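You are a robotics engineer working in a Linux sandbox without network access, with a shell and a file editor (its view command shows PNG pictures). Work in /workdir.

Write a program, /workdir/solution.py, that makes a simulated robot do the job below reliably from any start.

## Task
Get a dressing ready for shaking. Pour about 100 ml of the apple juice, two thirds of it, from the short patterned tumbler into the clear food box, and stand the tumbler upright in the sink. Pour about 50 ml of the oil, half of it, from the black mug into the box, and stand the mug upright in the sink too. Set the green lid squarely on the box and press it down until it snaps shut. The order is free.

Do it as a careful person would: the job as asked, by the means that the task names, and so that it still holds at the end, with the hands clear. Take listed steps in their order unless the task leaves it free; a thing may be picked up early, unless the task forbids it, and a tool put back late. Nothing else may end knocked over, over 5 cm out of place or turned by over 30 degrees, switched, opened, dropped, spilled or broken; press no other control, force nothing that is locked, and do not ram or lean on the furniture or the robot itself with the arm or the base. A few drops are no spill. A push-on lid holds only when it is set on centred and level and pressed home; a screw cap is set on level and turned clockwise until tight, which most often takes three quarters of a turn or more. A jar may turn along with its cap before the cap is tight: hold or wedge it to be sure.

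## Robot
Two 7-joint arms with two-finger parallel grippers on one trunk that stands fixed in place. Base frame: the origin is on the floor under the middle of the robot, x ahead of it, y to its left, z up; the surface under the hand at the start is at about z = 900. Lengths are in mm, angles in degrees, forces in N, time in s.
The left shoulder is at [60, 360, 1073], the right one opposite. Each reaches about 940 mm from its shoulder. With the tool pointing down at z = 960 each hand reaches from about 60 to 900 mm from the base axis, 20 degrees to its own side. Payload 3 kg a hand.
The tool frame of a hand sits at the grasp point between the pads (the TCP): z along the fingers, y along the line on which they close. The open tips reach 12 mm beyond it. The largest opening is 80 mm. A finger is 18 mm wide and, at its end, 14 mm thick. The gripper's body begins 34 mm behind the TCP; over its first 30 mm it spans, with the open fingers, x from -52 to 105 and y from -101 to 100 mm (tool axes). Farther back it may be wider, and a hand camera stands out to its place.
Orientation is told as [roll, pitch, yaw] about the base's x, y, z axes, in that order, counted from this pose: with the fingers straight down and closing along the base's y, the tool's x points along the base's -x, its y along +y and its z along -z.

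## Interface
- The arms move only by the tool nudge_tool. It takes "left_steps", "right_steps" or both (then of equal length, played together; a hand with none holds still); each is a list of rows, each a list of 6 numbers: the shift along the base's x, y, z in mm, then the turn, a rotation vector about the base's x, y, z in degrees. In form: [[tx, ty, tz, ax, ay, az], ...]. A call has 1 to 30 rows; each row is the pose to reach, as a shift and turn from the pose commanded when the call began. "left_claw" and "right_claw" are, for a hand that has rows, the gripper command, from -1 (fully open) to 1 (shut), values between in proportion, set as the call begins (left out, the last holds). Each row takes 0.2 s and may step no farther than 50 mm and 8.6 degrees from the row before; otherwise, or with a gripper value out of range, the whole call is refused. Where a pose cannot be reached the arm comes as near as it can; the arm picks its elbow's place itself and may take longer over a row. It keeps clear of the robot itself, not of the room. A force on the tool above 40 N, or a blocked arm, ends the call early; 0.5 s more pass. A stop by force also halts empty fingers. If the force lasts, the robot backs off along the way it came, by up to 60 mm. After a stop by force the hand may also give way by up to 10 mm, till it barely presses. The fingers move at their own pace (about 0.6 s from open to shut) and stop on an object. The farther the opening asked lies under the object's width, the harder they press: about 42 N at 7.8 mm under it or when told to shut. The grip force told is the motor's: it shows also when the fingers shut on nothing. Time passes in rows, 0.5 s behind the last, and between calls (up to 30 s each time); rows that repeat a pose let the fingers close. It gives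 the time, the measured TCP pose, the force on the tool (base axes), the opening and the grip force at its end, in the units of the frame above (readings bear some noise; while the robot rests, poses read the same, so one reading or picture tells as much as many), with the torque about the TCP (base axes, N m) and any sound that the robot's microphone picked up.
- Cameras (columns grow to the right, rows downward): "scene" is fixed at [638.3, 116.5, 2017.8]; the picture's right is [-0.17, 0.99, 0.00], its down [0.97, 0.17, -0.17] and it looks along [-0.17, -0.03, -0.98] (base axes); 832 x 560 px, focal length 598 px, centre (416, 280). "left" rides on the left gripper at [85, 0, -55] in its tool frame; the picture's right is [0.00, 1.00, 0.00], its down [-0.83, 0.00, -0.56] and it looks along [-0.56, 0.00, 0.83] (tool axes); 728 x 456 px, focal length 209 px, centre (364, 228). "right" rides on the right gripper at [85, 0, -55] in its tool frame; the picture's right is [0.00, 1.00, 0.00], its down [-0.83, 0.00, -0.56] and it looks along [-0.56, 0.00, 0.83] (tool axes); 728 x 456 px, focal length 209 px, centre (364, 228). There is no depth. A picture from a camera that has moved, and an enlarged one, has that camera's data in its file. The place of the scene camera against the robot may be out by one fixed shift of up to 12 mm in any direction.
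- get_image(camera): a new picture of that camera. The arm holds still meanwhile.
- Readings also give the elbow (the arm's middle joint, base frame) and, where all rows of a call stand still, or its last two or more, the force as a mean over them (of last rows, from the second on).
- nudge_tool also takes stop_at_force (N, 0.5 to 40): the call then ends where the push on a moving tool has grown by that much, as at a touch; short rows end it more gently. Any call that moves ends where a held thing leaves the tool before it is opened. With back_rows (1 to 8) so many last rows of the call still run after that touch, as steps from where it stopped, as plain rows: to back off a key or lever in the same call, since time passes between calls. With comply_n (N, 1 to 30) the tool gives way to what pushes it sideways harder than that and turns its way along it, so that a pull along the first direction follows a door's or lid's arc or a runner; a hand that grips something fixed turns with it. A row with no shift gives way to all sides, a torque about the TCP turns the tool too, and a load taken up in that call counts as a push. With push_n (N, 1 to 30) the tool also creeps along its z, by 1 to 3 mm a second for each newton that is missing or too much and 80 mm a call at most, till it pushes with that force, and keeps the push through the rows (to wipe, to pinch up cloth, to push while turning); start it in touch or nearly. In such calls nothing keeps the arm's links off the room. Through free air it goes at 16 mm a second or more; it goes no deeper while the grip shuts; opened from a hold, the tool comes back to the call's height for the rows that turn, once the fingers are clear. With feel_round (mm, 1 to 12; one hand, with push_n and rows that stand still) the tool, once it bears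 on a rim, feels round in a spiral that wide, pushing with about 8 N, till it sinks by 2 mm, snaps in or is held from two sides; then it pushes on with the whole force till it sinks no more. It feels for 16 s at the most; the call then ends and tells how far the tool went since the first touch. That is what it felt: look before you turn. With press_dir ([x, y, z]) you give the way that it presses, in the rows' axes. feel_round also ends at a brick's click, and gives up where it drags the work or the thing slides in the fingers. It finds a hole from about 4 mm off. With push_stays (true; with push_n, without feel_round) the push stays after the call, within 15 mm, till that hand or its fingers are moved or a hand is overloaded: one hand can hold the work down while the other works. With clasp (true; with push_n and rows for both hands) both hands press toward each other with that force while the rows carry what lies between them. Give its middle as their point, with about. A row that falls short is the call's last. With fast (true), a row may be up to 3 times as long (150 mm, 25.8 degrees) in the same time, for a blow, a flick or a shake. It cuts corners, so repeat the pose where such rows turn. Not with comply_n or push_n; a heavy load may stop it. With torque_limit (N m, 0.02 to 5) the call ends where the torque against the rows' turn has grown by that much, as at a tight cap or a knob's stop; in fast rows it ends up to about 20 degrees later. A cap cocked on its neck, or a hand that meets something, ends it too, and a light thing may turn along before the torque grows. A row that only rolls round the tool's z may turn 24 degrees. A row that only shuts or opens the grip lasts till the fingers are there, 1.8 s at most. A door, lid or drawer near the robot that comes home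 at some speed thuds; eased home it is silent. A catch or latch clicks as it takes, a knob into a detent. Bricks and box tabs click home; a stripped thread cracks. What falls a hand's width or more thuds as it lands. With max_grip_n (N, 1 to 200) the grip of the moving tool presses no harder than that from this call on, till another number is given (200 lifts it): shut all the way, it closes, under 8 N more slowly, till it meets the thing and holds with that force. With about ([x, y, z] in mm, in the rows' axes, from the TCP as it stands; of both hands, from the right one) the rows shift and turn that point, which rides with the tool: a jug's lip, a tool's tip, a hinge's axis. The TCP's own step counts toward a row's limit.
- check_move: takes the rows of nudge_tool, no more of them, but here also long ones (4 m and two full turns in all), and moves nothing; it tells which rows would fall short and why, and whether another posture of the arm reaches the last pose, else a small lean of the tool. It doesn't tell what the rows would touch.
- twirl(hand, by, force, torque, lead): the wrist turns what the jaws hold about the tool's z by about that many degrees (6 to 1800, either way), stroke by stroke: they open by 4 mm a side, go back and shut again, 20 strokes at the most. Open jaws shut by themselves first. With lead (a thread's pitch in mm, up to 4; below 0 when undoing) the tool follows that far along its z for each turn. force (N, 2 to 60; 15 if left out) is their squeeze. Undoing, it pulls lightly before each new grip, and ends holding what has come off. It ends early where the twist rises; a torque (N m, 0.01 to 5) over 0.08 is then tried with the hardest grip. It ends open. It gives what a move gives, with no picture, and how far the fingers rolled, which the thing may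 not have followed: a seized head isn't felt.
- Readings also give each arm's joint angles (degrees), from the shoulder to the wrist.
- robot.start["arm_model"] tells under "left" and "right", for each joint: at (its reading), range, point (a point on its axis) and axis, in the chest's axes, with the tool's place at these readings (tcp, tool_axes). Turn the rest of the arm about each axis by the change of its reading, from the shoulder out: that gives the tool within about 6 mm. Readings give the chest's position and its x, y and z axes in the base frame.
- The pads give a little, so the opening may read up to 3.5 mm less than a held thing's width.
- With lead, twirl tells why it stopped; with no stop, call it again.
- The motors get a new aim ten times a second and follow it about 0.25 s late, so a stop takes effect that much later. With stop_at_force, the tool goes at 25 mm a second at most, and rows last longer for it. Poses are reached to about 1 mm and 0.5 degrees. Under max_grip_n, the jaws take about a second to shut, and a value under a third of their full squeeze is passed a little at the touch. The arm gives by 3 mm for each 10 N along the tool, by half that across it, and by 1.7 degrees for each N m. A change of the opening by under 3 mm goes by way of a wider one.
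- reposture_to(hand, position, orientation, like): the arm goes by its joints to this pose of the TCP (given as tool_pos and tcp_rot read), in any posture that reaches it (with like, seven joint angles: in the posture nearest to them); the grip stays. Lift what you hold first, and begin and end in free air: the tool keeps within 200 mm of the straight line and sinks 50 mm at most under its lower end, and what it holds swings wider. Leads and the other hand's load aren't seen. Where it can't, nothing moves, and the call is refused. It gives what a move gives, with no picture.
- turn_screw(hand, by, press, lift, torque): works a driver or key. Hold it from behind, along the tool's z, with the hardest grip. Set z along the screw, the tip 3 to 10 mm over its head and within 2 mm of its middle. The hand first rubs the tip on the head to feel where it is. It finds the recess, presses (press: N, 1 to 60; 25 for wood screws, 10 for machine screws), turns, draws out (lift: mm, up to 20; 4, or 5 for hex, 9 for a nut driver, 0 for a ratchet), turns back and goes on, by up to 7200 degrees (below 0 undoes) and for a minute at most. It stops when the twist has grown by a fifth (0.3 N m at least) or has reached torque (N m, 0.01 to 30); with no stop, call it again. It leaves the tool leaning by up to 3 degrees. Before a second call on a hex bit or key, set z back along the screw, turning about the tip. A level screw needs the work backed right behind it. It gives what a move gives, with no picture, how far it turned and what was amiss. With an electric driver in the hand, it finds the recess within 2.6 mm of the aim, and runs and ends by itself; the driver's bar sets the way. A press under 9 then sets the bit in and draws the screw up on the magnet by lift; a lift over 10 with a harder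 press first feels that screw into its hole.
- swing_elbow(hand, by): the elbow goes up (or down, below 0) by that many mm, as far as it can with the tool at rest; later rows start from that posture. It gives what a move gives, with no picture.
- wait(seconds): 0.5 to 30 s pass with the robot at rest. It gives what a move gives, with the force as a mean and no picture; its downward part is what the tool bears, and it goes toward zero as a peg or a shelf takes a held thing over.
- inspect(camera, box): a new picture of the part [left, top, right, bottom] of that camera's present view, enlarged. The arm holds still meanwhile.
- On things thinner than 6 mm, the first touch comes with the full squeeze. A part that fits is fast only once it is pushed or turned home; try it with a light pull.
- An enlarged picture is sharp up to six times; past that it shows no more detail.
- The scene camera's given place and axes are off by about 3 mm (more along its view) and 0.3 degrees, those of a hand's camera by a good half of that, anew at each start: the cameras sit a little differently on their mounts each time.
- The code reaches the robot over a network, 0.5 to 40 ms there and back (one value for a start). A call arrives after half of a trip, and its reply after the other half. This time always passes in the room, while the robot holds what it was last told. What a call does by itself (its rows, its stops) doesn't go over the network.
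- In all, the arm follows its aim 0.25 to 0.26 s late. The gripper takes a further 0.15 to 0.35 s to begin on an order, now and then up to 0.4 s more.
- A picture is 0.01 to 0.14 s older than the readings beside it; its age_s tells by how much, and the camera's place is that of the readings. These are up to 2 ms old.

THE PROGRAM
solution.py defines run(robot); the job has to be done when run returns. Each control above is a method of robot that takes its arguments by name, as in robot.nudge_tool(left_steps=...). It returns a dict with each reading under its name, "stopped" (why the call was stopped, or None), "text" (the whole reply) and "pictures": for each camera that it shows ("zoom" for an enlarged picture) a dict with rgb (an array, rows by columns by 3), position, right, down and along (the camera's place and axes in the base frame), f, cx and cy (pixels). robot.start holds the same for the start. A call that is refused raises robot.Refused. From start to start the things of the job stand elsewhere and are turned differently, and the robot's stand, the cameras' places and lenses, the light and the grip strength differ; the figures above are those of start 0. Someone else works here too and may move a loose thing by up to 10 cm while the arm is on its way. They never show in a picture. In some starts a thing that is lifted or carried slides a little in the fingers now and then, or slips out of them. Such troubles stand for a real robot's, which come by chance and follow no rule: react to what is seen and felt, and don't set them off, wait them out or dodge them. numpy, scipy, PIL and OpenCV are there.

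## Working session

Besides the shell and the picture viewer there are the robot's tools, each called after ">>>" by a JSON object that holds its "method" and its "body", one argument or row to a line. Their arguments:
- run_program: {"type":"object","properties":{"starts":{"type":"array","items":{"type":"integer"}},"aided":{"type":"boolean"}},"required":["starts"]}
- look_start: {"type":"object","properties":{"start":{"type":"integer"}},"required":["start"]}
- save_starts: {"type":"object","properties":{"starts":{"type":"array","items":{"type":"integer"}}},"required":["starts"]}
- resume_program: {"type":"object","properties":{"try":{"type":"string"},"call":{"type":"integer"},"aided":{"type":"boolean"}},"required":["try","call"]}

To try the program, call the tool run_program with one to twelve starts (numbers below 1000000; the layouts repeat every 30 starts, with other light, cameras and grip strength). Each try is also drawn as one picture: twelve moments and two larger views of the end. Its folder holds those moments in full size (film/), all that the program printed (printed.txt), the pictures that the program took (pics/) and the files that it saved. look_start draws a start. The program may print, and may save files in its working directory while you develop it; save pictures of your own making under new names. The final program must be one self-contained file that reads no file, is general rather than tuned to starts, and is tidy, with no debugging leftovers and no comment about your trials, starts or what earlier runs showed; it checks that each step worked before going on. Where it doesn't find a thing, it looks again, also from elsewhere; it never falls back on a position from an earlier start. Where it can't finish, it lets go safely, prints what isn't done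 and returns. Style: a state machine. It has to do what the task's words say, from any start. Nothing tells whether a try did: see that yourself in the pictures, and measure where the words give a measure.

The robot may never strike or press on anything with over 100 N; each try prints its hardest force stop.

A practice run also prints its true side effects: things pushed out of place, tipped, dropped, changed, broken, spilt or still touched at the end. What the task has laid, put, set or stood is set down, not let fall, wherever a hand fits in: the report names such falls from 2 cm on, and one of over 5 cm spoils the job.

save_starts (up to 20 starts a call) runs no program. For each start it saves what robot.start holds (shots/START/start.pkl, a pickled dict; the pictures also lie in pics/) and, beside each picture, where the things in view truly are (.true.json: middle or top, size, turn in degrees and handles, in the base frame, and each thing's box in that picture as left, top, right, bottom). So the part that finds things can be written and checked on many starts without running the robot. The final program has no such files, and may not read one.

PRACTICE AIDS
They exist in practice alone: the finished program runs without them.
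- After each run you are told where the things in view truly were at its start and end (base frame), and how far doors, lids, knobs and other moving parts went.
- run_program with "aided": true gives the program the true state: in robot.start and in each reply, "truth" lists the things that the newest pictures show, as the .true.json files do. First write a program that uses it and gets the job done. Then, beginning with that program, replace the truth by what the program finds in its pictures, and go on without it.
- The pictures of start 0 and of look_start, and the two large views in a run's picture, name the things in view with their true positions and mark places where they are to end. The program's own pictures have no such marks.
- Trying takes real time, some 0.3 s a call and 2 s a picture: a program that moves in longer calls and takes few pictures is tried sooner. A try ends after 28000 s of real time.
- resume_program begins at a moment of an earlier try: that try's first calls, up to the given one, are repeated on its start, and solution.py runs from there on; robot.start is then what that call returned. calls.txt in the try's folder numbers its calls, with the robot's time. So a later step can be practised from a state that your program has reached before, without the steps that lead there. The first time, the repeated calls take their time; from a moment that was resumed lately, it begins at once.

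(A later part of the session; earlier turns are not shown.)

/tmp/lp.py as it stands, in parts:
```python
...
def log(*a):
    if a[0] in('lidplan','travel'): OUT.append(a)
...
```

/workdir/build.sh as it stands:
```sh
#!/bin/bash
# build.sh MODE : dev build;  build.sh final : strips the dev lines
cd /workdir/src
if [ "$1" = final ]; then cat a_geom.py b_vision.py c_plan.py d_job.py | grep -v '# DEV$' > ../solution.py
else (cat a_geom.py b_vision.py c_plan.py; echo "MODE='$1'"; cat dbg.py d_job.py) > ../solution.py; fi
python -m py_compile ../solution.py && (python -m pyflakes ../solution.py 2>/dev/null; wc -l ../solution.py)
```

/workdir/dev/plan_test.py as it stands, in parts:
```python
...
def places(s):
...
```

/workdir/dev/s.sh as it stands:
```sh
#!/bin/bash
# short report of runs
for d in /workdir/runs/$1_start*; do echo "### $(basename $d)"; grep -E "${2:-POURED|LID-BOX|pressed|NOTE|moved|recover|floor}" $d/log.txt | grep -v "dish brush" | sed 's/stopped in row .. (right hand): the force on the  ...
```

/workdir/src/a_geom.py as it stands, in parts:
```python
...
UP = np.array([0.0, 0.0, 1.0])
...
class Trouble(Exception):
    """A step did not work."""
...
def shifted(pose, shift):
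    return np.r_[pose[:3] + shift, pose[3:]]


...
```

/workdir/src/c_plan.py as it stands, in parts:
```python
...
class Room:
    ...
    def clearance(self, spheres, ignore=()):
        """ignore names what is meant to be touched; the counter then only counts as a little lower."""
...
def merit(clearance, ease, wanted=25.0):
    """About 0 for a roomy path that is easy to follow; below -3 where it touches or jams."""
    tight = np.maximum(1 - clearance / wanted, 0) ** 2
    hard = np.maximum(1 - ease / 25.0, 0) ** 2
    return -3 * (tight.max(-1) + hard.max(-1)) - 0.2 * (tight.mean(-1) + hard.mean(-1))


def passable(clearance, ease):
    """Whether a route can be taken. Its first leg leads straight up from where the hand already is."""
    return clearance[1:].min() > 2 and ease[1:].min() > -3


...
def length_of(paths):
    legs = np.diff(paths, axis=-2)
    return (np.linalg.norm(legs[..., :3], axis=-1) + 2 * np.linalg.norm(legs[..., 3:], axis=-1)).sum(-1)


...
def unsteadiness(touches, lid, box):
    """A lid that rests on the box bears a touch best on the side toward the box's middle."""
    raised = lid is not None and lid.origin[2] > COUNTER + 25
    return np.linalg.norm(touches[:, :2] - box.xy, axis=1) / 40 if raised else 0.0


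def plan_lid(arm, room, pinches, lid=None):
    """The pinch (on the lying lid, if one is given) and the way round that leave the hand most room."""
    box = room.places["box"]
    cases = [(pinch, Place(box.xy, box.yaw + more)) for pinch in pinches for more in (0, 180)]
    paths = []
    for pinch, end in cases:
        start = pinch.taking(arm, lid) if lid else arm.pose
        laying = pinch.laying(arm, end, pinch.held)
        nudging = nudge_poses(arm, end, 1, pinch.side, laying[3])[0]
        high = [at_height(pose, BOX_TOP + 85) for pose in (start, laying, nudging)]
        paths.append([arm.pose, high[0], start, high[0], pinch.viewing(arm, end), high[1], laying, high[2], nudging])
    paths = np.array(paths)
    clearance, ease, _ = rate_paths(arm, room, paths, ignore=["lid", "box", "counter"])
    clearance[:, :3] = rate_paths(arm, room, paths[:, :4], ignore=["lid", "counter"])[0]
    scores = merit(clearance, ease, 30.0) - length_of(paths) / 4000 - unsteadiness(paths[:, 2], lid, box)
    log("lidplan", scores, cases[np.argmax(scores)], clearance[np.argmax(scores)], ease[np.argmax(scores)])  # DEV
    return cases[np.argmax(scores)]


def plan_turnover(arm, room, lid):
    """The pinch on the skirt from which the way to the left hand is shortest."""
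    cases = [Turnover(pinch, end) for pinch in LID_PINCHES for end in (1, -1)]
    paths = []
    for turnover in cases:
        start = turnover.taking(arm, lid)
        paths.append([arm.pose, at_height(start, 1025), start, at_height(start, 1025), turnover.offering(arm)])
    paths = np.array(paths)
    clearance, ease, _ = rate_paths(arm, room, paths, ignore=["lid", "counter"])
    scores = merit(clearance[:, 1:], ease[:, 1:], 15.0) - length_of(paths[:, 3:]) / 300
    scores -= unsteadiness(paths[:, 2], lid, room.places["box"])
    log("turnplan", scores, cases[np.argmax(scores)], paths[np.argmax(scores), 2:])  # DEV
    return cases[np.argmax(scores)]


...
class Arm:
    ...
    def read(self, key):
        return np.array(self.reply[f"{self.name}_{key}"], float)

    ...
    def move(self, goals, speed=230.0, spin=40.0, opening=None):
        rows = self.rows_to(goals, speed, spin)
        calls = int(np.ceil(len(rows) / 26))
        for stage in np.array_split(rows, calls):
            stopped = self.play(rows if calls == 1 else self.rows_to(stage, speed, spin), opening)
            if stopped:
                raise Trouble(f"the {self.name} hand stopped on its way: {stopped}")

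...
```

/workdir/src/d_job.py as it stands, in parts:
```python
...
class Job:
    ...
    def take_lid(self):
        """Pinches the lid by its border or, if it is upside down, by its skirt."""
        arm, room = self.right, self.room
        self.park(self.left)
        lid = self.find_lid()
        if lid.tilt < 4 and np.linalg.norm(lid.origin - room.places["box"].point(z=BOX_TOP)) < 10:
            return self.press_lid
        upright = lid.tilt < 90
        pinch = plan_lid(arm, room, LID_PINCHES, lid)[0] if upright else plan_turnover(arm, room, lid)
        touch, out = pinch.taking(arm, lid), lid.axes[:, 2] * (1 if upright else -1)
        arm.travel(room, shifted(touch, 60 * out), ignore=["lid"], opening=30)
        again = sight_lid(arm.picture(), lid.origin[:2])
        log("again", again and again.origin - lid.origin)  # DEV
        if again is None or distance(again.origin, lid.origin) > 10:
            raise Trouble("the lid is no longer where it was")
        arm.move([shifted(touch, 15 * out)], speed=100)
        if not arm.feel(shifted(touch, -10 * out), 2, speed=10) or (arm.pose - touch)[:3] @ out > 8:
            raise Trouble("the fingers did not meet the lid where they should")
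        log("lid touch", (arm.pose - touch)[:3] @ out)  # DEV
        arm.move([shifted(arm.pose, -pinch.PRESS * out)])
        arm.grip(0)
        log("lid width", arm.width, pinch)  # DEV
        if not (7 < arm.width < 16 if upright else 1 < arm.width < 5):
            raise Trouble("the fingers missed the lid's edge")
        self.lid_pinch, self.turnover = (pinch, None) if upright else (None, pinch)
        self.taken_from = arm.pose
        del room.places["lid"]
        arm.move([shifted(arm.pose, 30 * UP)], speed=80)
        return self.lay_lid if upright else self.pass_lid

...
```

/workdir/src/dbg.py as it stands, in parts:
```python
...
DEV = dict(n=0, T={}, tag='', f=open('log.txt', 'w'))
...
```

```bash
cd /workdir; python - <<'E'
import re
p='src/c_plan.py'; s=open(p).read()
s=s.replace('''    scores = merit(clearance, ease, 30.0) - length_of(paths) / 4000 - unsteadiness(paths[:, 2], lid, box)
    log("lidplan", scores, cases[np.argmax(scores)], clearance[np.argmax(scores)], ease[np.argmax(scores)])  # DEV
    return cases[np.argmax(scores)]
''','''    k = np.argmax(merit(clearance, ease, 30.0) - length_of(paths) / 4000 - unsteadiness(paths[:, 2], lid, box))
    log("lidplan", cases[k], clearance[k], ease[k])  # DEV
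    if lid and not passable(clearance[k, :3], ease[k, :3]):
        raise Trouble("no room to take the lid")
    return cases[k]
''')
s=s.replace('''    scores -= unsteadiness(paths[:, 2], lid, room.places["box"])
    log("turnplan", scores, cases[np.argmax(scores)], paths[np.argmax(scores), 2:])  # DEV
    return cases[np.argmax(scores)]
''','''    k = np.argmax(scores - unsteadiness(paths[:, 2], lid, room.places["box"]))
    log("turnplan", scores, cases[k], clearance[k], ease[k], paths[k, 2:])  # DEV
    if not passable(clearance[k, :3], ease[k, :3]):
        raise Trouble("no room to take the lid")
    return cases[k]
''')
open(p,'w').write(s)
p='src/d_job.py'; s=open(p).read()
s=s.replace('''        arm.move([shifted(arm.pose, 30 * UP)], speed=80)
        return self.lay_lid if upright''','''        arm.move([shifted(arm.pose, (30 + 50 * np.linalg.norm(out[:2])) * UP)], speed=80)
        return self.lay_lid if upright''')
open(p,'w').write(s)
E
cat /tmp/lp.py; grep -h "lidplan" runs/036_start*/log.txt | cut -c1-330 | head -30
```

```text
import os,sys; os.environ['SHOW']='none'
text=open('/workdir/dev/plan_test.py').read().split("if __name__")[0]
if len(sys.argv)>1: text=text.replace("/workdir/src/","/tmp/src_030/")
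exec(text)
OUT=[]
def log(*a):
    if a[0] in('lidplan','travel'): OUT.append(a)
for s in range(30):
    P=places(s); P['tumbler']=Place(P['sink'].xy+(-60,-100)); P['mug']=Place(P['sink'].xy+(-60,80))
    rob=types.SimpleNamespace(start=pickle.load(open(f'/workdir/shots/{s}/start.pkl','rb')))
    R=Fake(rob,'right'); room=Room(); room.places=P
    R.move([np.array((330,-640,1280,0,0,0.))]); R.reach(room,R.camera_over(np.r_[P['lid'].xy,1170]))
    lid=Place(P['lid'].xy,-90).frame(LID_ON_COUNTER)@Frame(np.zeros(3),turn([0,-2.7,0]))
    pinch,box=plan_lid(R,room,[LidPinch(a,b) for a in(1,-1) for b in (1,-1)],lid); o=OUT[-1]
    t=pinch.taking(R,lid); R.travel(room,shifted(t,60*UP),ignore=['lid']); R.move([t,shifted(t,28*UP)]); del P['lid']
    _,box=plan_lid(R,room,[pinch]); kw={} if len(sys.argv)>1 else dict(low=True)
    R.travel(room,pinch.viewing(R,box),pinch.spheres(),**kw); v=OUT[-1]
    print(s,pinch.side,pinch.sense,round(box.yaw),'c',round(o[3].min()),'e',round(o[4].min()),'yaw',round(t[3]),round(R.pose[3]),'| carry c',round(v[2][1:].min()),'e',round(v[3][1:].min()),v[4:] )
lidplan [-1.7 -0.9 -1.7 -1.  -1.9 -1.9 -4.6 -2. ] (LidPinch(side=1, sense=1), Place(xy=array([ 426.8, -177. ]), yaw=np.float64(321.9))) [142.1 105.  107.1 163.7 165.5 133.6 122.5  77.7] [22.  14.2 14.7 20.3 22.6 31.6 33.  39.5]
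lidplan [-1.7 -0.7] (LidPinch(side=1, sense=1), Place(xy=array([ 426.8, -177. ]), yaw=np.float64(321.9))) [113.6 109.9 113.6 163.6 165.5 133.6 122.5  77.7] [16.  15.4 16.  20.3 22.6 31.6 33.  39.5]
lidplan [-0.5 -5.  -5.6 -0.4 -1.8 -1.2 -1.9 -1.2] (LidPinch(side=1, sense=-1), Place(xy=array([ 571.6, -141.3]), yaw=np.float64(191.1))) [143.1 107.6 109.7 123.7 124.4  97.  110.4 128.4] [25.2 22.7 23.2 32.9 52.5 48.5 36.  30.7]
lidplan [-5.2 -0.3] (LidPinch(side=1, sense=-1), Place(xy=array([ 571.6, -141.3]), yaw=np.float64(191.1))) [115.4 111.7 115.4 123.7 124.4  97.  110.4 128.4] [24.5 23.9 24.5 33.  52.5 48.5 36.  30.7]
lidplan [-5.  -4.  -5.7 -4.1 -4.  -2.4 -4.1 -2.4] (LidPinch(side=-1, sense=-1), Place(xy=array([ 430.7, -162.4]), yaw=np.float64(189.3))) [ 98.9   9.1  12.2  93.8  98.6 101.6 112.2 112.5] [25.4 17.2 17.8 25.9 30.8 27.5 20.6 14.2]
lidplan [-3.9 -1.3] (LidPinch(side=-1, sense=-1), Place(xy=array([ 430.7, -162.4]), yaw=np.float64(189.3))) [ 26.9  18.7  26.9  93.8  98.6 101.6 111.5 111.9] [19.3 18.7 19.3 26.  30.8 27.5 20.6 14.2]
lidplan [-0.9 -3.8 -7.3 -1.  -1.1 -1.2 -1.2 -1.2] (LidPinch(side=1, sense=1), Place(xy=array([ 478.7, -135.7]), yaw=np.float64(19.2))) [143.5 109.  111.  129.1 135.4 148.5 100.5  34.6] [21.8 14.  14.6 23.7 41.8 37.9 40.4 54.5]
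lidplan [-0.7 -3.7] (LidPinch(side=1, sense=1), Place(xy=array([ 478.7, -135.7]), yaw=np.float64(19.2))) [116.4 112.9 116.4 129.1 135.4 148.5 100.5  34.6] [16.1 15.5 16.1 24.  41.8 37.9 40.4 54.5]
lidplan [-4.  -4.3 -4.3 -4.4 -1.3 -3.7 -3.6 -1.9] (LidPinch(side=-1, sense=1), Place(xy=array([ 435. , -132.1]), yaw=np.float64(90.0))) [100.9  16.   18.6 104.4  72.6  40.8  41.4  23.3] [25.  16.7 17.4 22.6 27.7 36.5 38.1 46.1]
lidplan [-0.6 -3.1] (LidPinch(side=-1, sense=1), Place(xy=array([ 435. , -132.1]), yaw=np.float64(90.0))) [ 32.6  25.4  32.6 104.5  72.6  40.8  41.4  23.3] [18.7 18.1 18.7 22.6 27.7 36.5 38.1 46.1]
lidplan [-0.9 -1.5 -1.1 -1.4 -1.4 -3.2 -1.5 -3.2] (LidPinch(side=1, sense=1), Place(xy=array([ 426.5, -179.1]), yaw=np.float64(37.5))) [143.4 106.5 108.5 146.1 154.2 175.2 140.6  93.8] [21.9 14.  14.6 22.7 27.8 23.1 25.4 37.6]
lidplan [-0.7 -1.4] (LidPinch(side=1, sense=1), Place(xy=array([ 426.5, -179.1]), yaw=np.float64(37.5))) [114.7 111.1 114.7 146.  154.2 174.9 140.6  93.8] [16.  15.4 16.  22.8 27.8 23.1 25.4 37.6]
lidplan [-0.4 -1.3 -1.1 -1.4 -0.2 -2.  -6.1 -6.1] (LidPinch(side=-1, sense=1), Place(xy=array([ 430.1, -177.6]), yaw=np.float64(38.099999999999994))) [125.7  68.7  69.8 134.6 163.7 131.4 120.4  75.6] [36.1 29.2 29.7 31.2 30.8 27.  29.3 41.9]
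lidplan [-0.9 -0.9 -9.4 -0.9 -1.1 -1.1 -1.3 -1.2] (LidPinch(side=1, sense=1), Place(xy=array([504.2, -69.9]), yaw=np.float64(29.4))) [144.  109.2 111.2  96.1 103.5 121.6  91.6  26.8] [22.5 14.8 15.4 25.7 52.  48.  50.7 60.8]
lidplan [-0.7 -0.8] (LidPinch(side=1, sense=1), Place(xy=array([504.2, -69.9]), yaw=np.float64(29.4))) [118.5 114.9 118.5  96.1 103.5 121.6  91.6  26.8] [16.4 15.8 16.4 25.5 52.  48.  50.7 60.9]
lidplan [-1.9 -2.  -2.7 -2.  -1.5 -1.7 -1.7 -1.7] (LidPinch(side=-1, sense=1), Place(xy=array([422.7, -92.6]), yaw=np.float64(21.299999999999997))) [ 99.6  11.6  14.5 103.1 151.7 119.7  81.4  38.6] [34.2 26.9 27.4 33.  34.2 29.8 32.2 44.9]
lidplan [-0.5 -0.7] (LidPinch(side=-1, sense=1), Place(xy=array([422.7, -92.6]), yaw=np.float64(21.299999999999997))) [ 29.3  21.5  29.3 103.2 151.7 119.7  81.4  38.6] [28.5 28.  28.5 33.  34.2 29.8 32.2 44.9]
lidplan [-0.9 -1.5 -6.1 -1.6 -1.2 -1.6 -1.3 -1.6] (LidPinch(side=1, sense=1), Place(xy=array([ 460.2, -194.8]), yaw=np.float64(5.4))) [138.2 108.1 110.2 154.6 163.4 151.5 101.5  40.8] [21.6 13.8 14.4 22.5 33.6 31.3 33.6 46.4]
lidplan [-0.7 -1.4] (LidPinch(side=1, sense=1), Place(xy=array([ 460.2, -194.8]), yaw=np.float64(5.4))) [116.4 112.8 116.4 154.3 163.4 151.5 101.5  40.8] [15.8 15.2 15.8 22.7 33.6 31.3 33.6 46.4]
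lidplan [-3.9 -5.1 -4.1 -5.7 -2.9 -3.5 -2.8 -3.3] (LidPinch(side=-1, sense=-1), Place(xy=array([ 330.5, -174.1]), yaw=np.float64(0.0))) [ 99.9  12.8  15.6 112.3 155.7 127.6 116.5  63.2] [25.5 17.4 18.  17.2 14.1  8.5 10.5 18.7]
lidplan [-1.9 -2.4] (LidPinch(side=-1, sense=-1), Place(xy=array([ 330.5, -174.1]), yaw=np.float64(0.0))) [ 30.1  22.3  30.1 112.6 156.3 127.6 116.5  63.2] [19.2 18.5 19.2 17.3 14.2  8.6 10.5 18.8]
lidplan [-4.  -7.7 -4.1 -7.8 -1.7 -1.7 -2.3 -1.8] (LidPinch(side=-1, sense=1), Place(xy=array([ 430.8, -123.5]), yaw=np.float64(159.0))) [ 99.7  11.9  14.8 102.7 111.   58.3  69.5 101.4] [25.4 17.2 17.9 22.1 24.  35.3 33.7 28.3]
lidplan [-0.7 -0.7] (LidPinch(side=-1, sense=1), Place(xy=array([ 430.8, -123.5]), yaw=np.float64(159.0))) [ 29.3  21.4  29.3 102.6 111.   58.3  69.5 101.4] [19.2 18.6 19.2 22.1 24.  35.3 33.7 28.3]
lidplan [-2.  -2.  -1.9 -2.1 -1.2 -1.3 -3.6 -1.4] (LidPinch(side=-1, sense=1), Place(xy=array([452.3, -83.8]), yaw=np.float64(156.0))) [100.1  13.5  16.3 104.5 123.   70.2  83.6 121.4] [34.4 27.1 27.7 28.  30.2 43.5 42.4 37.4]
lidplan [-0.4 -0.5] (LidPinch(side=-1, sense=1), Place(xy=array([452.3, -83.8]), yaw=np.float64(156.0))) [ 30.4  22.8  30.4 104.6 123.   70.2  83.6 121.4] [28.8 28.2 28.8 27.9 30.2 43.5 42.4 37.4]
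```

```bash
cd /workdir; sed -i 's/round(o\[3\].min())/o[2][:3].round()/; s/round(o\[4\].min())/round(o[3].min())/' /tmp/lp.py; time python /tmp/lp.py 2>&1 | cut -c1-150
```

```text
0 -1 -1 199 c [137.  30.  45.] e 15 yaw 90 19 | carry c 50 e 22 (np.float64(1025.0),)
1 1 -1 -90 c [100.  13.  16.] e 18 yaw 90 90 | carry c 35 e 22 (np.float64(1025.0),)
2 -1 -1 266 c [142.  30.  45.] e 16 yaw 90 86 | carry c 31 e 25 (np.float64(1025.0),)
3 -1 -1 38 c [135.  30.  45.] e 14 yaw 90 218 | carry c 37 e 18 (np.float64(1025.0),)
4 1 1 80 c [100.  13.  16.] e 13 yaw -90 80 | carry c 48 e 23 (np.float64(1025.0),)
5 -1 -1 -150 c [142.  30.  45.] e 17 yaw 90 30 | carry c 36 e 24 (np.float64(1025.0),)
6 -1 -1 -90 c [142.  30.  45.] e 14 yaw 90 90 | carry c 38 e 21 (np.float64(1025.0),)
7 1 -1 0 c [100.  13.  16.] e 21 yaw 90 180 | carry c 60 e 24 (np.float64(1025.0),)
8 1 1 -26 c [100.  13.  16.] e 17 yaw -90 -26 | carry c 43 e 19 (np.float64(1025.0),)
9 1 -1 -90 c [100.  13.  16.] e 17 yaw 90 90 | carry c 38 e 16 (np.float64(1025.0),)
10 1 1 325 c [100.  13.  16.] e 17 yaw -90 -35 | carry c 56 e 19 (np.float64(1025.0),)
11 -1 -1 -159 c [130.  30.  45.] e 8 yaw 90 21 | carry c 49 e 17 (np.float64(1025.0),)
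12 1 -1 -148 c [100.  13.  16.] e 16 yaw 90 32 | carry c 37 e 34 (np.float64(1025.0),)
13 -1 -1 -174 c [139.  30.  45.] e 14 yaw 90 6 | carry c 53 e 21 (np.float64(1025.0),)
14 1 1 0 c [100.  13.  16.] e 14 yaw -90 0 | carry c 40 e 14 (np.float64(1025.0),)
15 1 -1 276 c [100.  13.  16.] e 26 yaw 90 96 | carry c 36 e 29 (np.float64(1025.0),)
16 1 -1 198 c [100.  13.  16.] e 20 yaw 90 18 | carry c 39 e 34 (np.float64(1025.0),)
17 1 -1 188 c [100.  13.  16.] e 25 yaw 90 8 | carry c 39 e 35 (np.float64(1025.0),)
18 1 1 -2 c [100.  13.  16.] e 21 yaw -90 -2 | carry c 60 e 27 (np.float64(1025.0),)
19 1 1 159 c [100.  13.  16.] e 12 yaw -90 159 | carry c 36 e 23 (np.float64(1025.0),)
20 -1 -1 -177 c [142.  30.  45.] e 16 yaw 90 3 | carry c 56 e 23 (np.float64(1025.0),)
21 -1 -1 215 c [130.  30.  45.] e 17 yaw 90 35 | carry c 33 e 25 (np.float64(1025.0),)
22 1 -1 335 c [100.  13.  16.] e 28 yaw 90 155 | carry c 54 e 28 (np.float64(1025.0),)
23 1 1 11 c [100.  13.  16.] e 26 yaw -90 11 | carry c 42 e 31 (np.float64(1025.0),)
24 1 -1 274 c [100.  13.  16.] e 26 yaw 90 94 | carry c 35 e 25 (np.float64(1025.0),)
25 -1 -1 9 c [142.  30.  45.] e 14 yaw 90 189 | carry c 38 e 20 (np.float64(1025.0),)
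26 1 1 6 c [100.  13.  16.] e 17 yaw -90 6 | carry c 58 e 18 (np.float64(1025.0),)
27 -1 -1 321 c [135.  30.  45.] e 14 yaw 90 141 | carry c 36 e 20 (np.float64(1025.0),)
28 -1 -1 191 c [139.  30.  45.] e 23 yaw 90 11 | carry c 37 e 30 (np.float64(1025.0),)
29 1 1 10 c [100.  13.  16.] e 17 yaw -90 10 | carry c 38 e 23 (np.float64(1025.0),)
real	0m22.165s
user	0m22.169s
sys	0m0.107s
```

```bash
cd /workdir; ./build.sh lid
```

```text
1579 ../solution.py
```

>>> {"method": "run_program", "body": {
  "starts": [0,1,11,19],
  "aided": true
}}

```text
start 0: the program ran to its end; ended at 71 s after 34 calls; force stops 0; side effects: none; picture: runs/038_start0/film.png
truly, at the start (base frame, mm): patterned tumbler middle [752.0, 59.0, 946.0], turned -78.0 degrees; food box middle [477.0, -135.0, 930.0], turned 19.0 degrees; sink bowl top [721.0, 408.0, 750.0], turned -90.0 degrees; mug middle [379.0, 406.0, 941.0], turned -174.0 degrees; beer bottle middle [676.0, 124.0, 1004.0], turned -90.0 degrees; table fork middle [549.0, 162.0, 907.0], turned -17.0 degrees; lid middle [490.0, -321.0, 913.0], turned -90.0 degrees; dish drainer middle [798.0, -177.0, 950.0], turned -90.0 degrees; mixer tap spout middle [929.0, 528.0, 1170.0], turned to 24.0 degrees (shut 0.0, open 60.0); dish brush middle [589.0, 75.0, 922.0], turned -24.0 degrees; tall glass middle [810.0, 125.0, 964.0], turned -82.0 degrees; sink plug middle [465.0, 630.0, 913.0], turned -90.0 degrees
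truly, at the end (base frame, mm): patterned tumbler middle [752.0, 59.0, 946.0], turned -78.0 degrees; food box middle [479.0, -131.0, 930.0], turned 17.0 degrees; sink bowl top [721.0, 408.0, 750.0], turned -90.0 degrees; mug middle [379.0, 406.0, 941.0], turned -174.0 degrees; sink plug middle [465.0, 630.0, 913.0], turned -90.0 degrees; table fork middle [549.0, 162.0, 907.0], turned -17.0 degrees; beer bottle middle [676.0, 124.0, 1004.0], turned -90.0 degrees
truly, parts that move: mixer tap spout turns from 0 (shut) to 60 (open) degrees: 24 at the start, 24 to 24 on the way, 24 at the end; soap pump slides from 0 (shut) to 11 (open) mm: -0 at the start, -0 to -0 on the way, -0 at the end; relief valve slides from 0 (shut) to 8 (open) mm: -0 at the start, -0 to -0 on the way, -0 at the end; sprayer plunger slides from 0 (shut) to 85 (open) mm: 0 at the start, 0 to 0 on the way, 0 at the end; thumb lever turns from 0 (shut) to 14 (open) degrees: -0 at the start, -0 to -0 on the way, -0 at the end
All done.

start 1: the program ran to its end; ended at 70 s after 34 calls; force stops 0; side effects: none; picture: runs/038_start1/film.png
truly, at the start (base frame, mm): patterned tumbler middle [652.0, 59.0, 946.0], turned -78.0 degrees; food box middle [434.0, -132.0, 930.0], turned -90.0 degrees; sink bowl top [621.0, 408.0, 750.0], turned -90.0 degrees; mug middle [318.0, 503.0, 941.0], turned 179.0 degrees; dish drainer middle [698.0, -177.0, 950.0], turned -90.0 degrees; beer bottle middle [576.0, 124.0, 1004.0], turned -90.0 degrees; dish brush middle [489.0, 75.0, 922.0], turned -24.0 degrees; table fork middle [449.0, 162.0, 907.0], turned -17.0 degrees; tall glass middle [710.0, 125.0, 964.0], turned -82.0 degrees; pressure sprayer bottle middle [891.0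, 39.0, 993.0], turned -90.0 degrees; lid middle [390.0, -321.0, 913.0], turned -90.0 degrees; tall glass middle [810.0, 128.0, 964.0], turned -65.0 degrees; soap pump middle [868.0, 177.0, 1056.0], slid to -0.0 (shut 0.0, open 11.0); mixer tap spout middle [829.0, 528.0, 1170.0], turned to 24.0 degrees (shut 0.0, open 60.0); pump collar middle [872.0, 181.0, 973.0], turned -86.0 degrees
truly, at the end (base frame, mm): patterned tumbler middle [652.0, 59.0, 946.0], turned -78.0 degrees; food box middle [432.0, -136.0, 930.0], turned -90.0 degrees; sink bowl top [621.0, 408.0, 750.0], turned -90.0 degrees; sink plug middle [365.0, 630.0, 913.0], turned -90.0 degrees; mixer tap spout middle [829.0, 528.0, 1170.0], turned to 24.0 degrees (shut 0.0, open 60.0); beer bottle middle [576.0, 124.0, 1004.0], turned -90.0 degrees; table fork middle [449.0, 162.0, 907.0], turned -17.0 degrees; relief valve middle [628.0, -563.0, 960.0], slid to -0.0 (shut 0.0, open 8.0); funnel middle [605.0, -715.0, 962.0], turned -90.0 degrees
truly, parts that move: soap pump slides from 0 (shut) to 11 (open) mm: -0 at the start, -0 to -0 on the way, -0 at the end; mixer tap spout turns from 0 (shut) to 60 (open) degrees: 24 at the start, 24 to 24 on the way, 24 at the end; relief valve slides from 0 (shut) to 8 (open) mm: -0 at the start, -0 to -0 on the way, -0 at the end; sprayer plunger slides from 0 (shut) to 85 (open) mm: 0 at the start, 0 to 0 on the way, 0 at the end
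All done.

start 11: the program ran to its end; ended at 78 s after 35 calls; force stops 0; side effects: none; picture: runs/038_start11/film.png
truly, at the start (base frame, mm): patterned tumbler middle [702.0, 109.0, 946.0], turned -78.0 degrees; food box middle [424.0, -92.0, 930.0], turned -159.0 degrees; sink bowl top [671.0, 458.0, 750.0], turned -90.0 degrees; mug middle [344.0, 463.0, 941.0], turned 14.0 degrees; beer bottle middle [626.0, 174.0, 1004.0], turned -90.0 degrees; lid middle [440.0, -271.0, 913.0], turned -90.0 degrees; table fork middle [499.0, 212.0, 907.0], turned -17.0 degrees; dish brush middle [539.0, 125.0, 922.0], turned -24.0 degrees
truly, at the end (base frame, mm): patterned tumbler middle [702.0, 109.0, 946.0], turned -78.0 degrees; food box middle [427.0, -88.0, 930.0], turned -159.0 degrees; sink bowl top [671.0, 458.0, 750.0], turned -90.0 degrees; mug middle [344.0, 463.0, 941.0], turned 14.0 degrees; table fork middle [499.0, 212.0, 907.0], turned -17.0 degrees; beer bottle middle [626.0, 174.0, 1004.0], turned -90.0 degrees; sink plug middle [415.0, 680.0, 913.0], turned -90.0 degrees
truly, parts that move: relief valve slides from 0 (shut) to 8 (open) mm: -0 at the start, -0 to -0 on the way, -0 at the end; soap pump slides from 0 (shut) to 11 (open) mm: -0 at the start, -0 to -0 on the way, -0 at the end; sprayer plunger slides from 0 (shut) to 85 (open) mm: 0 at the start, 0 to 0 on the way, 0 at the end
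All done.

start 19: the program ran to its end; ended at 71 s after 34 calls; force stops 0; side effects: none; picture: runs/038_start19/film.png
truly, at the start (base frame, mm): patterned tumbler middle [652.0, 59.0, 946.0], turned -78.0 degrees; food box middle [432.0, -124.0, 930.0], turned 159.0 degrees; sink bowl top [621.0, 408.0, 750.0], turned -90.0 degrees; mug middle [359.0, 513.0, 941.0], turned -28.0 degrees; beer bottle middle [576.0, 124.0, 1004.0], turned -90.0 degrees; table fork middle [449.0, 162.0, 907.0], turned -17.0 degrees; dish brush middle [489.0, 75.0, 922.0], turned -24.0 degrees; tall glass middle [710.0, 125.0, 964.0], turned -82.0 degrees; dish drainer middle [698.0, -177.0, 950.0], turned -90.0 degrees; lid middle [390.0, -321.0, 913.0], turned -90.0 degrees
truly, at the end (base frame, mm): patterned tumbler middle [652.0, 59.0, 946.0], turned -78.0 degrees; food box middle [434.0, -130.0, 930.0], turned 161.0 degrees; sink bowl top [621.0, 408.0, 750.0], turned -90.0 degrees; mug middle [359.0, 513.0, 941.0], turned -28.0 degrees; sink plug middle [365.0, 630.0, 913.0], turned -90.0 degrees; mixer tap spout middle [829.0, 528.0, 1170.0], turned to 24.0 degrees (shut 0.0, open 60.0); beer bottle middle [576.0, 124.0, 1004.0], turned -90.0 degrees; table fork middle [449.0, 162.0, 907.0], turned -17.0 degrees; relief valve middle [628.0, -563.0, 960.0], slid to -0.0 (shut 0.0, open 8.0); funnel middle [605.0, -715.0, 962.0], turned -90.0 degrees
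truly, parts that move: relief valve slides from 0 (shut) to 8 (open) mm: -0 at the start, -0 to -0 on the way, -0 at the end; mixer tap spout turns from 0 (shut) to 60 (open) degrees: 24 at the start, 24 to 24 on the way, 24 at the end; soap pump slides from 0 (shut) to 11 (open) mm: -0 at the start, -0 to -0 on the way, -0 at the end; sprayer plunger slides from 0 (shut) to 85 (open) mm: 0 at the start, 0 to 0 on the way, 0 at the end; thumb lever turns from 0 (shut) to 14 (open) degrees: -0 at the start, -0 to -0 on the way, -0 at the end
All done.
```

```bash
cd /workdir; dev/s.sh 038 "lid touch|lid width|again|pressed|pushed|LID-BOX|NOTE|lid set" 150; ./build.sh flip
```

```text
### 038_start0
again [ 0.3 -1.8  4.1]
lid touch -0.17
lid width 10.6 LidPinch(side=1, sense=-1)
lid set 4.71
   LID-BOX 7 a -6.1 v -5.3 z 966.0 dyaw -2.0 tilt 8 lidyaw 17.0
pushed 0.0 False
   LID-BOX 8 a 0.0 v 0.0 z 961.0 dyaw 0.0 tilt 0 lidyaw 17.0
  NOTE t 65.5 ['heard: snap']  [ 475.8 -133.2  977.4]
pressed 14 977.4 True
   LID-BOX 9 a 0.0 v 0.0 z 961.0 dyaw 0.0 tilt 0 lidyaw 17.0
### 038_start1
again [-0.3  1.2 -2.8]
lid touch -0.11
lid width 11.1 LidPinch(side=-1, sense=1)
lid set -0.24
   LID-BOX 7 a -3.1 v 4.9 z 968.0 dyaw 0.0 tilt 11 lidyaw -91.0
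pushed 0.0 False
   LID-BOX 8 a 0.0 v 0.0 z 961.0 dyaw 0.0 tilt 0 lidyaw -90.0
  NOTE t 64.9 ['heard: snap']  [ 432.9 -132.1  976.1]
pressed 14 976.1 True
   LID-BOX 9 a 0.0 v 0.0 z 959.0 dyaw 0.0 tilt 0 lidyaw -90.0
### 038_start11
again [ 1.7  1.2 -2.9]
lid touch -0.17
lid width 11.0 LidPinch(side=1, sense=1)
lid set -1.09
   LID-BOX 7 a -4.1 v -4.8 z 967.0 dyaw -1.0 tilt 8 lidyaw 21.0
pushed 0.0 False
   LID-BOX 8 a 0.0 v 0.0 z 961.0 dyaw 0.0 tilt 0 lidyaw 21.0
  NOTE t 67.7 ['heard: snap']  [423.1 -91.  976.6]
pressed 14 976.6 True
   LID-BOX 9 a 0.0 v 0.0 z 959.0 dyaw 0.0 tilt 0 lidyaw 21.0
### 038_start19
again [ 0.7 -1.3 -2.2]
lid touch -0.06
lid width 10.8 LidPinch(side=-1, sense=1)
lid set -1.71
   LID-BOX 7 a -5.0 v 4.5 z 967.0 dyaw 1.0 tilt 8 lidyaw -20.0
pushed 0.0 False
   LID-BOX 8 a 0.0 v 0.0 z 961.0 dyaw 0.0 tilt 0 lidyaw -19.0
  NOTE t 65.8 ['heard: snap']  [ 432.  -126.6  976.5]
pressed 14 976.5 True
   LID-BOX 9 a 0.0 v 0.0 z 959.0 dyaw 0.0 tilt 0 lidyaw -19.0
1579 ../solution.py
```

>>> {"method": "resume_program", "body": {
  "try": "030_start14",
  "call": 82,
  "aided": true
}}

```text
start 14: the program ran to its end; ended at 575 s after 101 calls; force stops 0; side effects: none; picture: runs/039_start14/film.png
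truly, at the start (base frame, mm): patterned tumbler middle [652.0, 59.0, 946.0], turned -78.0 degrees; food box middle [329.0, -173.0, 930.0], turned 0.0 degrees; sink bowl top [621.0, 408.0, 750.0], turned -90.0 degrees; mug middle [325.0, 323.0, 941.0], turned -3.0 degrees; beer bottle middle [576.0, 124.0, 1004.0], turned -90.0 degrees; tall glass middle [710.0, 125.0, 964.0], turned -82.0 degrees; soap pump middle [868.0, 177.0, 1056.0], slid to -0.0 (shut 0.0, open 11.0); dish drainer middle [698.0, -177.0, 950.0], turned -90.0 degrees; table fork middle [449.0, 162.0, 907.0], turned -17.0 degrees; pump collar middle [872.0, 180.0, 973.0], turned -86.0 degrees; mixer tap spout middle [829.0, 528.0, 1170.0], turned to 24.0 degrees (shut 0.0, open 60.0); tall glass middle [810.0, 128.0, 964.0], turned -65.0 degrees; dish brush middle [489.0, 75.0, 922.0], turned -24.0 degrees; lid middle [390.0, -321.0, 913.0], turned -90.0 degrees; chequered chopping board middle [927.0, 341.0, 1072.0], turned -90.0 degrees; soap dispenser middle [872.0, 180.0, 965.0], turned -86.0 degrees
truly, at the end (base frame, mm): patterned tumbler middle [568.0, 300.0, 796.0], turned 65.0 degrees; food box middle [325.0, -177.0, 930.0], turned -1.0 degrees; sink bowl top [621.0, 408.0, 750.0], turned -90.0 degrees; mug middle [560.0, 476.0, 791.0], turned 19.0 degrees; sink plug middle [365.0, 630.0, 913.0], turned -90.0 degrees; mixer tap spout middle [829.0, 528.0, 1170.0], turned to 24.0 degrees (shut 0.0, open 60.0); beer bottle middle [576.0, 124.0, 1004.0], turned -90.0 degrees; table fork middle [449.0, 162.0, 907.0], turned -17.0 degrees; funnel middle [605.0, -715.0, 962.0], turned -90.0 degrees
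truly, parts that move: soap pump slides from 0 (shut) to 11 (open) mm: -0 at the start, -0 to -0 on the way, -0 at the end; mixer tap spout turns from 0 (shut) to 60 (open) degrees: 24 at the start, 24 to 24 on the way, 24 at the end; relief valve slides from 0 (shut) to 8 (open) mm: -0 at the start, -0 to -0 on the way, -0 at the end; sprayer plunger slides from 0 (shut) to 85 (open) mm: 0 at the start, 0 to 0 on the way, 0 at the end
pass_lid: the right hand stopped on its way: stopped in row 1 (right hand): the held thing left the tool; the commanded pose is now the measured one
lay_lid: the right hand stopped on its way: stopped in row 11 (right hand): the held thing left the tool; the commanded pose is now the measured one
All done.
```

```bash
cd /workdir; cut -c1-200 runs/039_start14/log.txt | grep -v "^travel\|^lidplan\|^turnplan"
```

```text
== take_lid 395.4
   seen 1 lid [ 434.6 -336.2] 82.5 score 0.71 900.0 err (array([-0.4, -0.2,  1.5]), 180)
   seen 1 lid [ 434.2 -336.5] 81.29 score 179.3 907.92 err (array([-0.8, -0.5,  0.3]), 180)
 [ 391.7 -330.1 1025.    81.3   -3.9   -0.7]
 [ 455.6 -331.1 1057.8  155.   -16.4  -11.5]]
again [ 1.5 -1.3 -0.5]
lid touch -0.19
lid width 2.2 Turnover(pinch=LidPinch(side=1, sense=1), end=1, passed=False)
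== pass_lid 414.6
  NOTE t 415.4 [] stopped in row 1 (right hand): the held thing left the tool; the commanded pose is now the [ 391.5 -330.6  948.4]
== recover_turnover 415.4
== recover_lid 429.2
== take_lid 434.2
   seen 5 lid [ 423.6 -336.2] 83.5 score 0.72 900.0 err (array([ 0.6, -2.2,  2.5]), 180)
   seen 5 lid [ 424.1 -335.6] 81.58 score 179.61 908.41 err (array([ 1.1, -1.6,  0.6]), 180)
 [ 381.5 -329.3 1025.    81.6   -3.9    0.4]
 [ 455.6 -331.1 1057.8  155.   -16.4  -11.5]]
again [-0.1  0.1 -1.2]
lid touch -0.88
lid width 2.7 Turnover(pinch=LidPinch(side=-1, sense=-1), end=1, passed=False)
== pass_lid 447.6
corner width 16.2 [-0.6 -0.4  0.4]
== right_lid 469.9
laid [ 462.8 -281.5  986.  -179.5   56.1   -0.1]
== take_lid 491.4
   seen 16 lid [ 426.2 -319.8] 33.5 score 0.65 900.0 err (array([-0.8, -0.8, -0.5]), 3)
   seen 17 lid [ 427.1 -319.8] 32.5 score 0.69 900.0 err (array([ 0.1, -0.8, -1.5]), 3)
   seen 17 lid [ 425.7 -320.3] 33.98 score 4.23 914.38 err (array([-1.3, -1.3, -0. ]), 3)
again [-0.1 -0.3  1.6]
lid touch -0.32
lid width 10.9 LidPinch(side=-1, sense=1)
== lay_lid 515.6
  NOTE t 518.3 [] stopped in row 11 (right hand): the held thing left the tool; the commanded pose is now th [ 401.7 -228.9 1036.7]
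== recover_lid 518.3
== take_lid 522.9
   seen 21 lid [ 452.3 -351.5] 171.5 score 0.57 900.0 err (array([ 1.3, -3.5, -1.5]), 3)
   seen 22 lid [ 452.3 -350. ] 173.5 score 0.68 900.0 err (array([ 1.3, -2. ,  0.5]), 3)
   seen 22 lid [ 450.1 -349.9] -6.58 score 5.24 914.8 err (array([-0.9, -1.9,  0.4]), 3)
again [-0.2  0.9  1.1]
lid touch -0.12
lid width 10.8 LidPinch(side=1, sense=1)
== lay_lid 539.3
   seen 24 box [ 328.1 -175.1] 0.0 score 0.52 900.0 err [-0.9 -2.1  0. ]
   seen 24 lid [ 353.1 -285.6] -0.19 score 0.86 1.53 err (array([-0.9, -1.6, -0.2]), 1)
lid set 1.97
   LID-BOX 25 a -5.0 v -5.0 z 967.0 dyaw 0.0 tilt 8 lidyaw 180.0
== seat_lid 551.2
pushed 0.0 False
   moved food box [ 329. -173.  930.] -> [ 325. -177.  930.] -1.0 tilt 0
   LID-BOX 26 a 1.0 v 0.0 z 961.0 dyaw 0.0 tilt 0 lidyaw 179.0
== press_lid 561.9
  NOTE t 569.2 ['heard: snap'] stopped in row 22 (right hand): the force on the tool changed by as much as was asked; the [ 328.8 -175.   976.1]
pressed 14 976.1 True
   LID-BOX 27 a 0.0 v 0.0 z 959.0 dyaw 0.0 tilt 0 lidyaw 179.0
== finish 570.7
```

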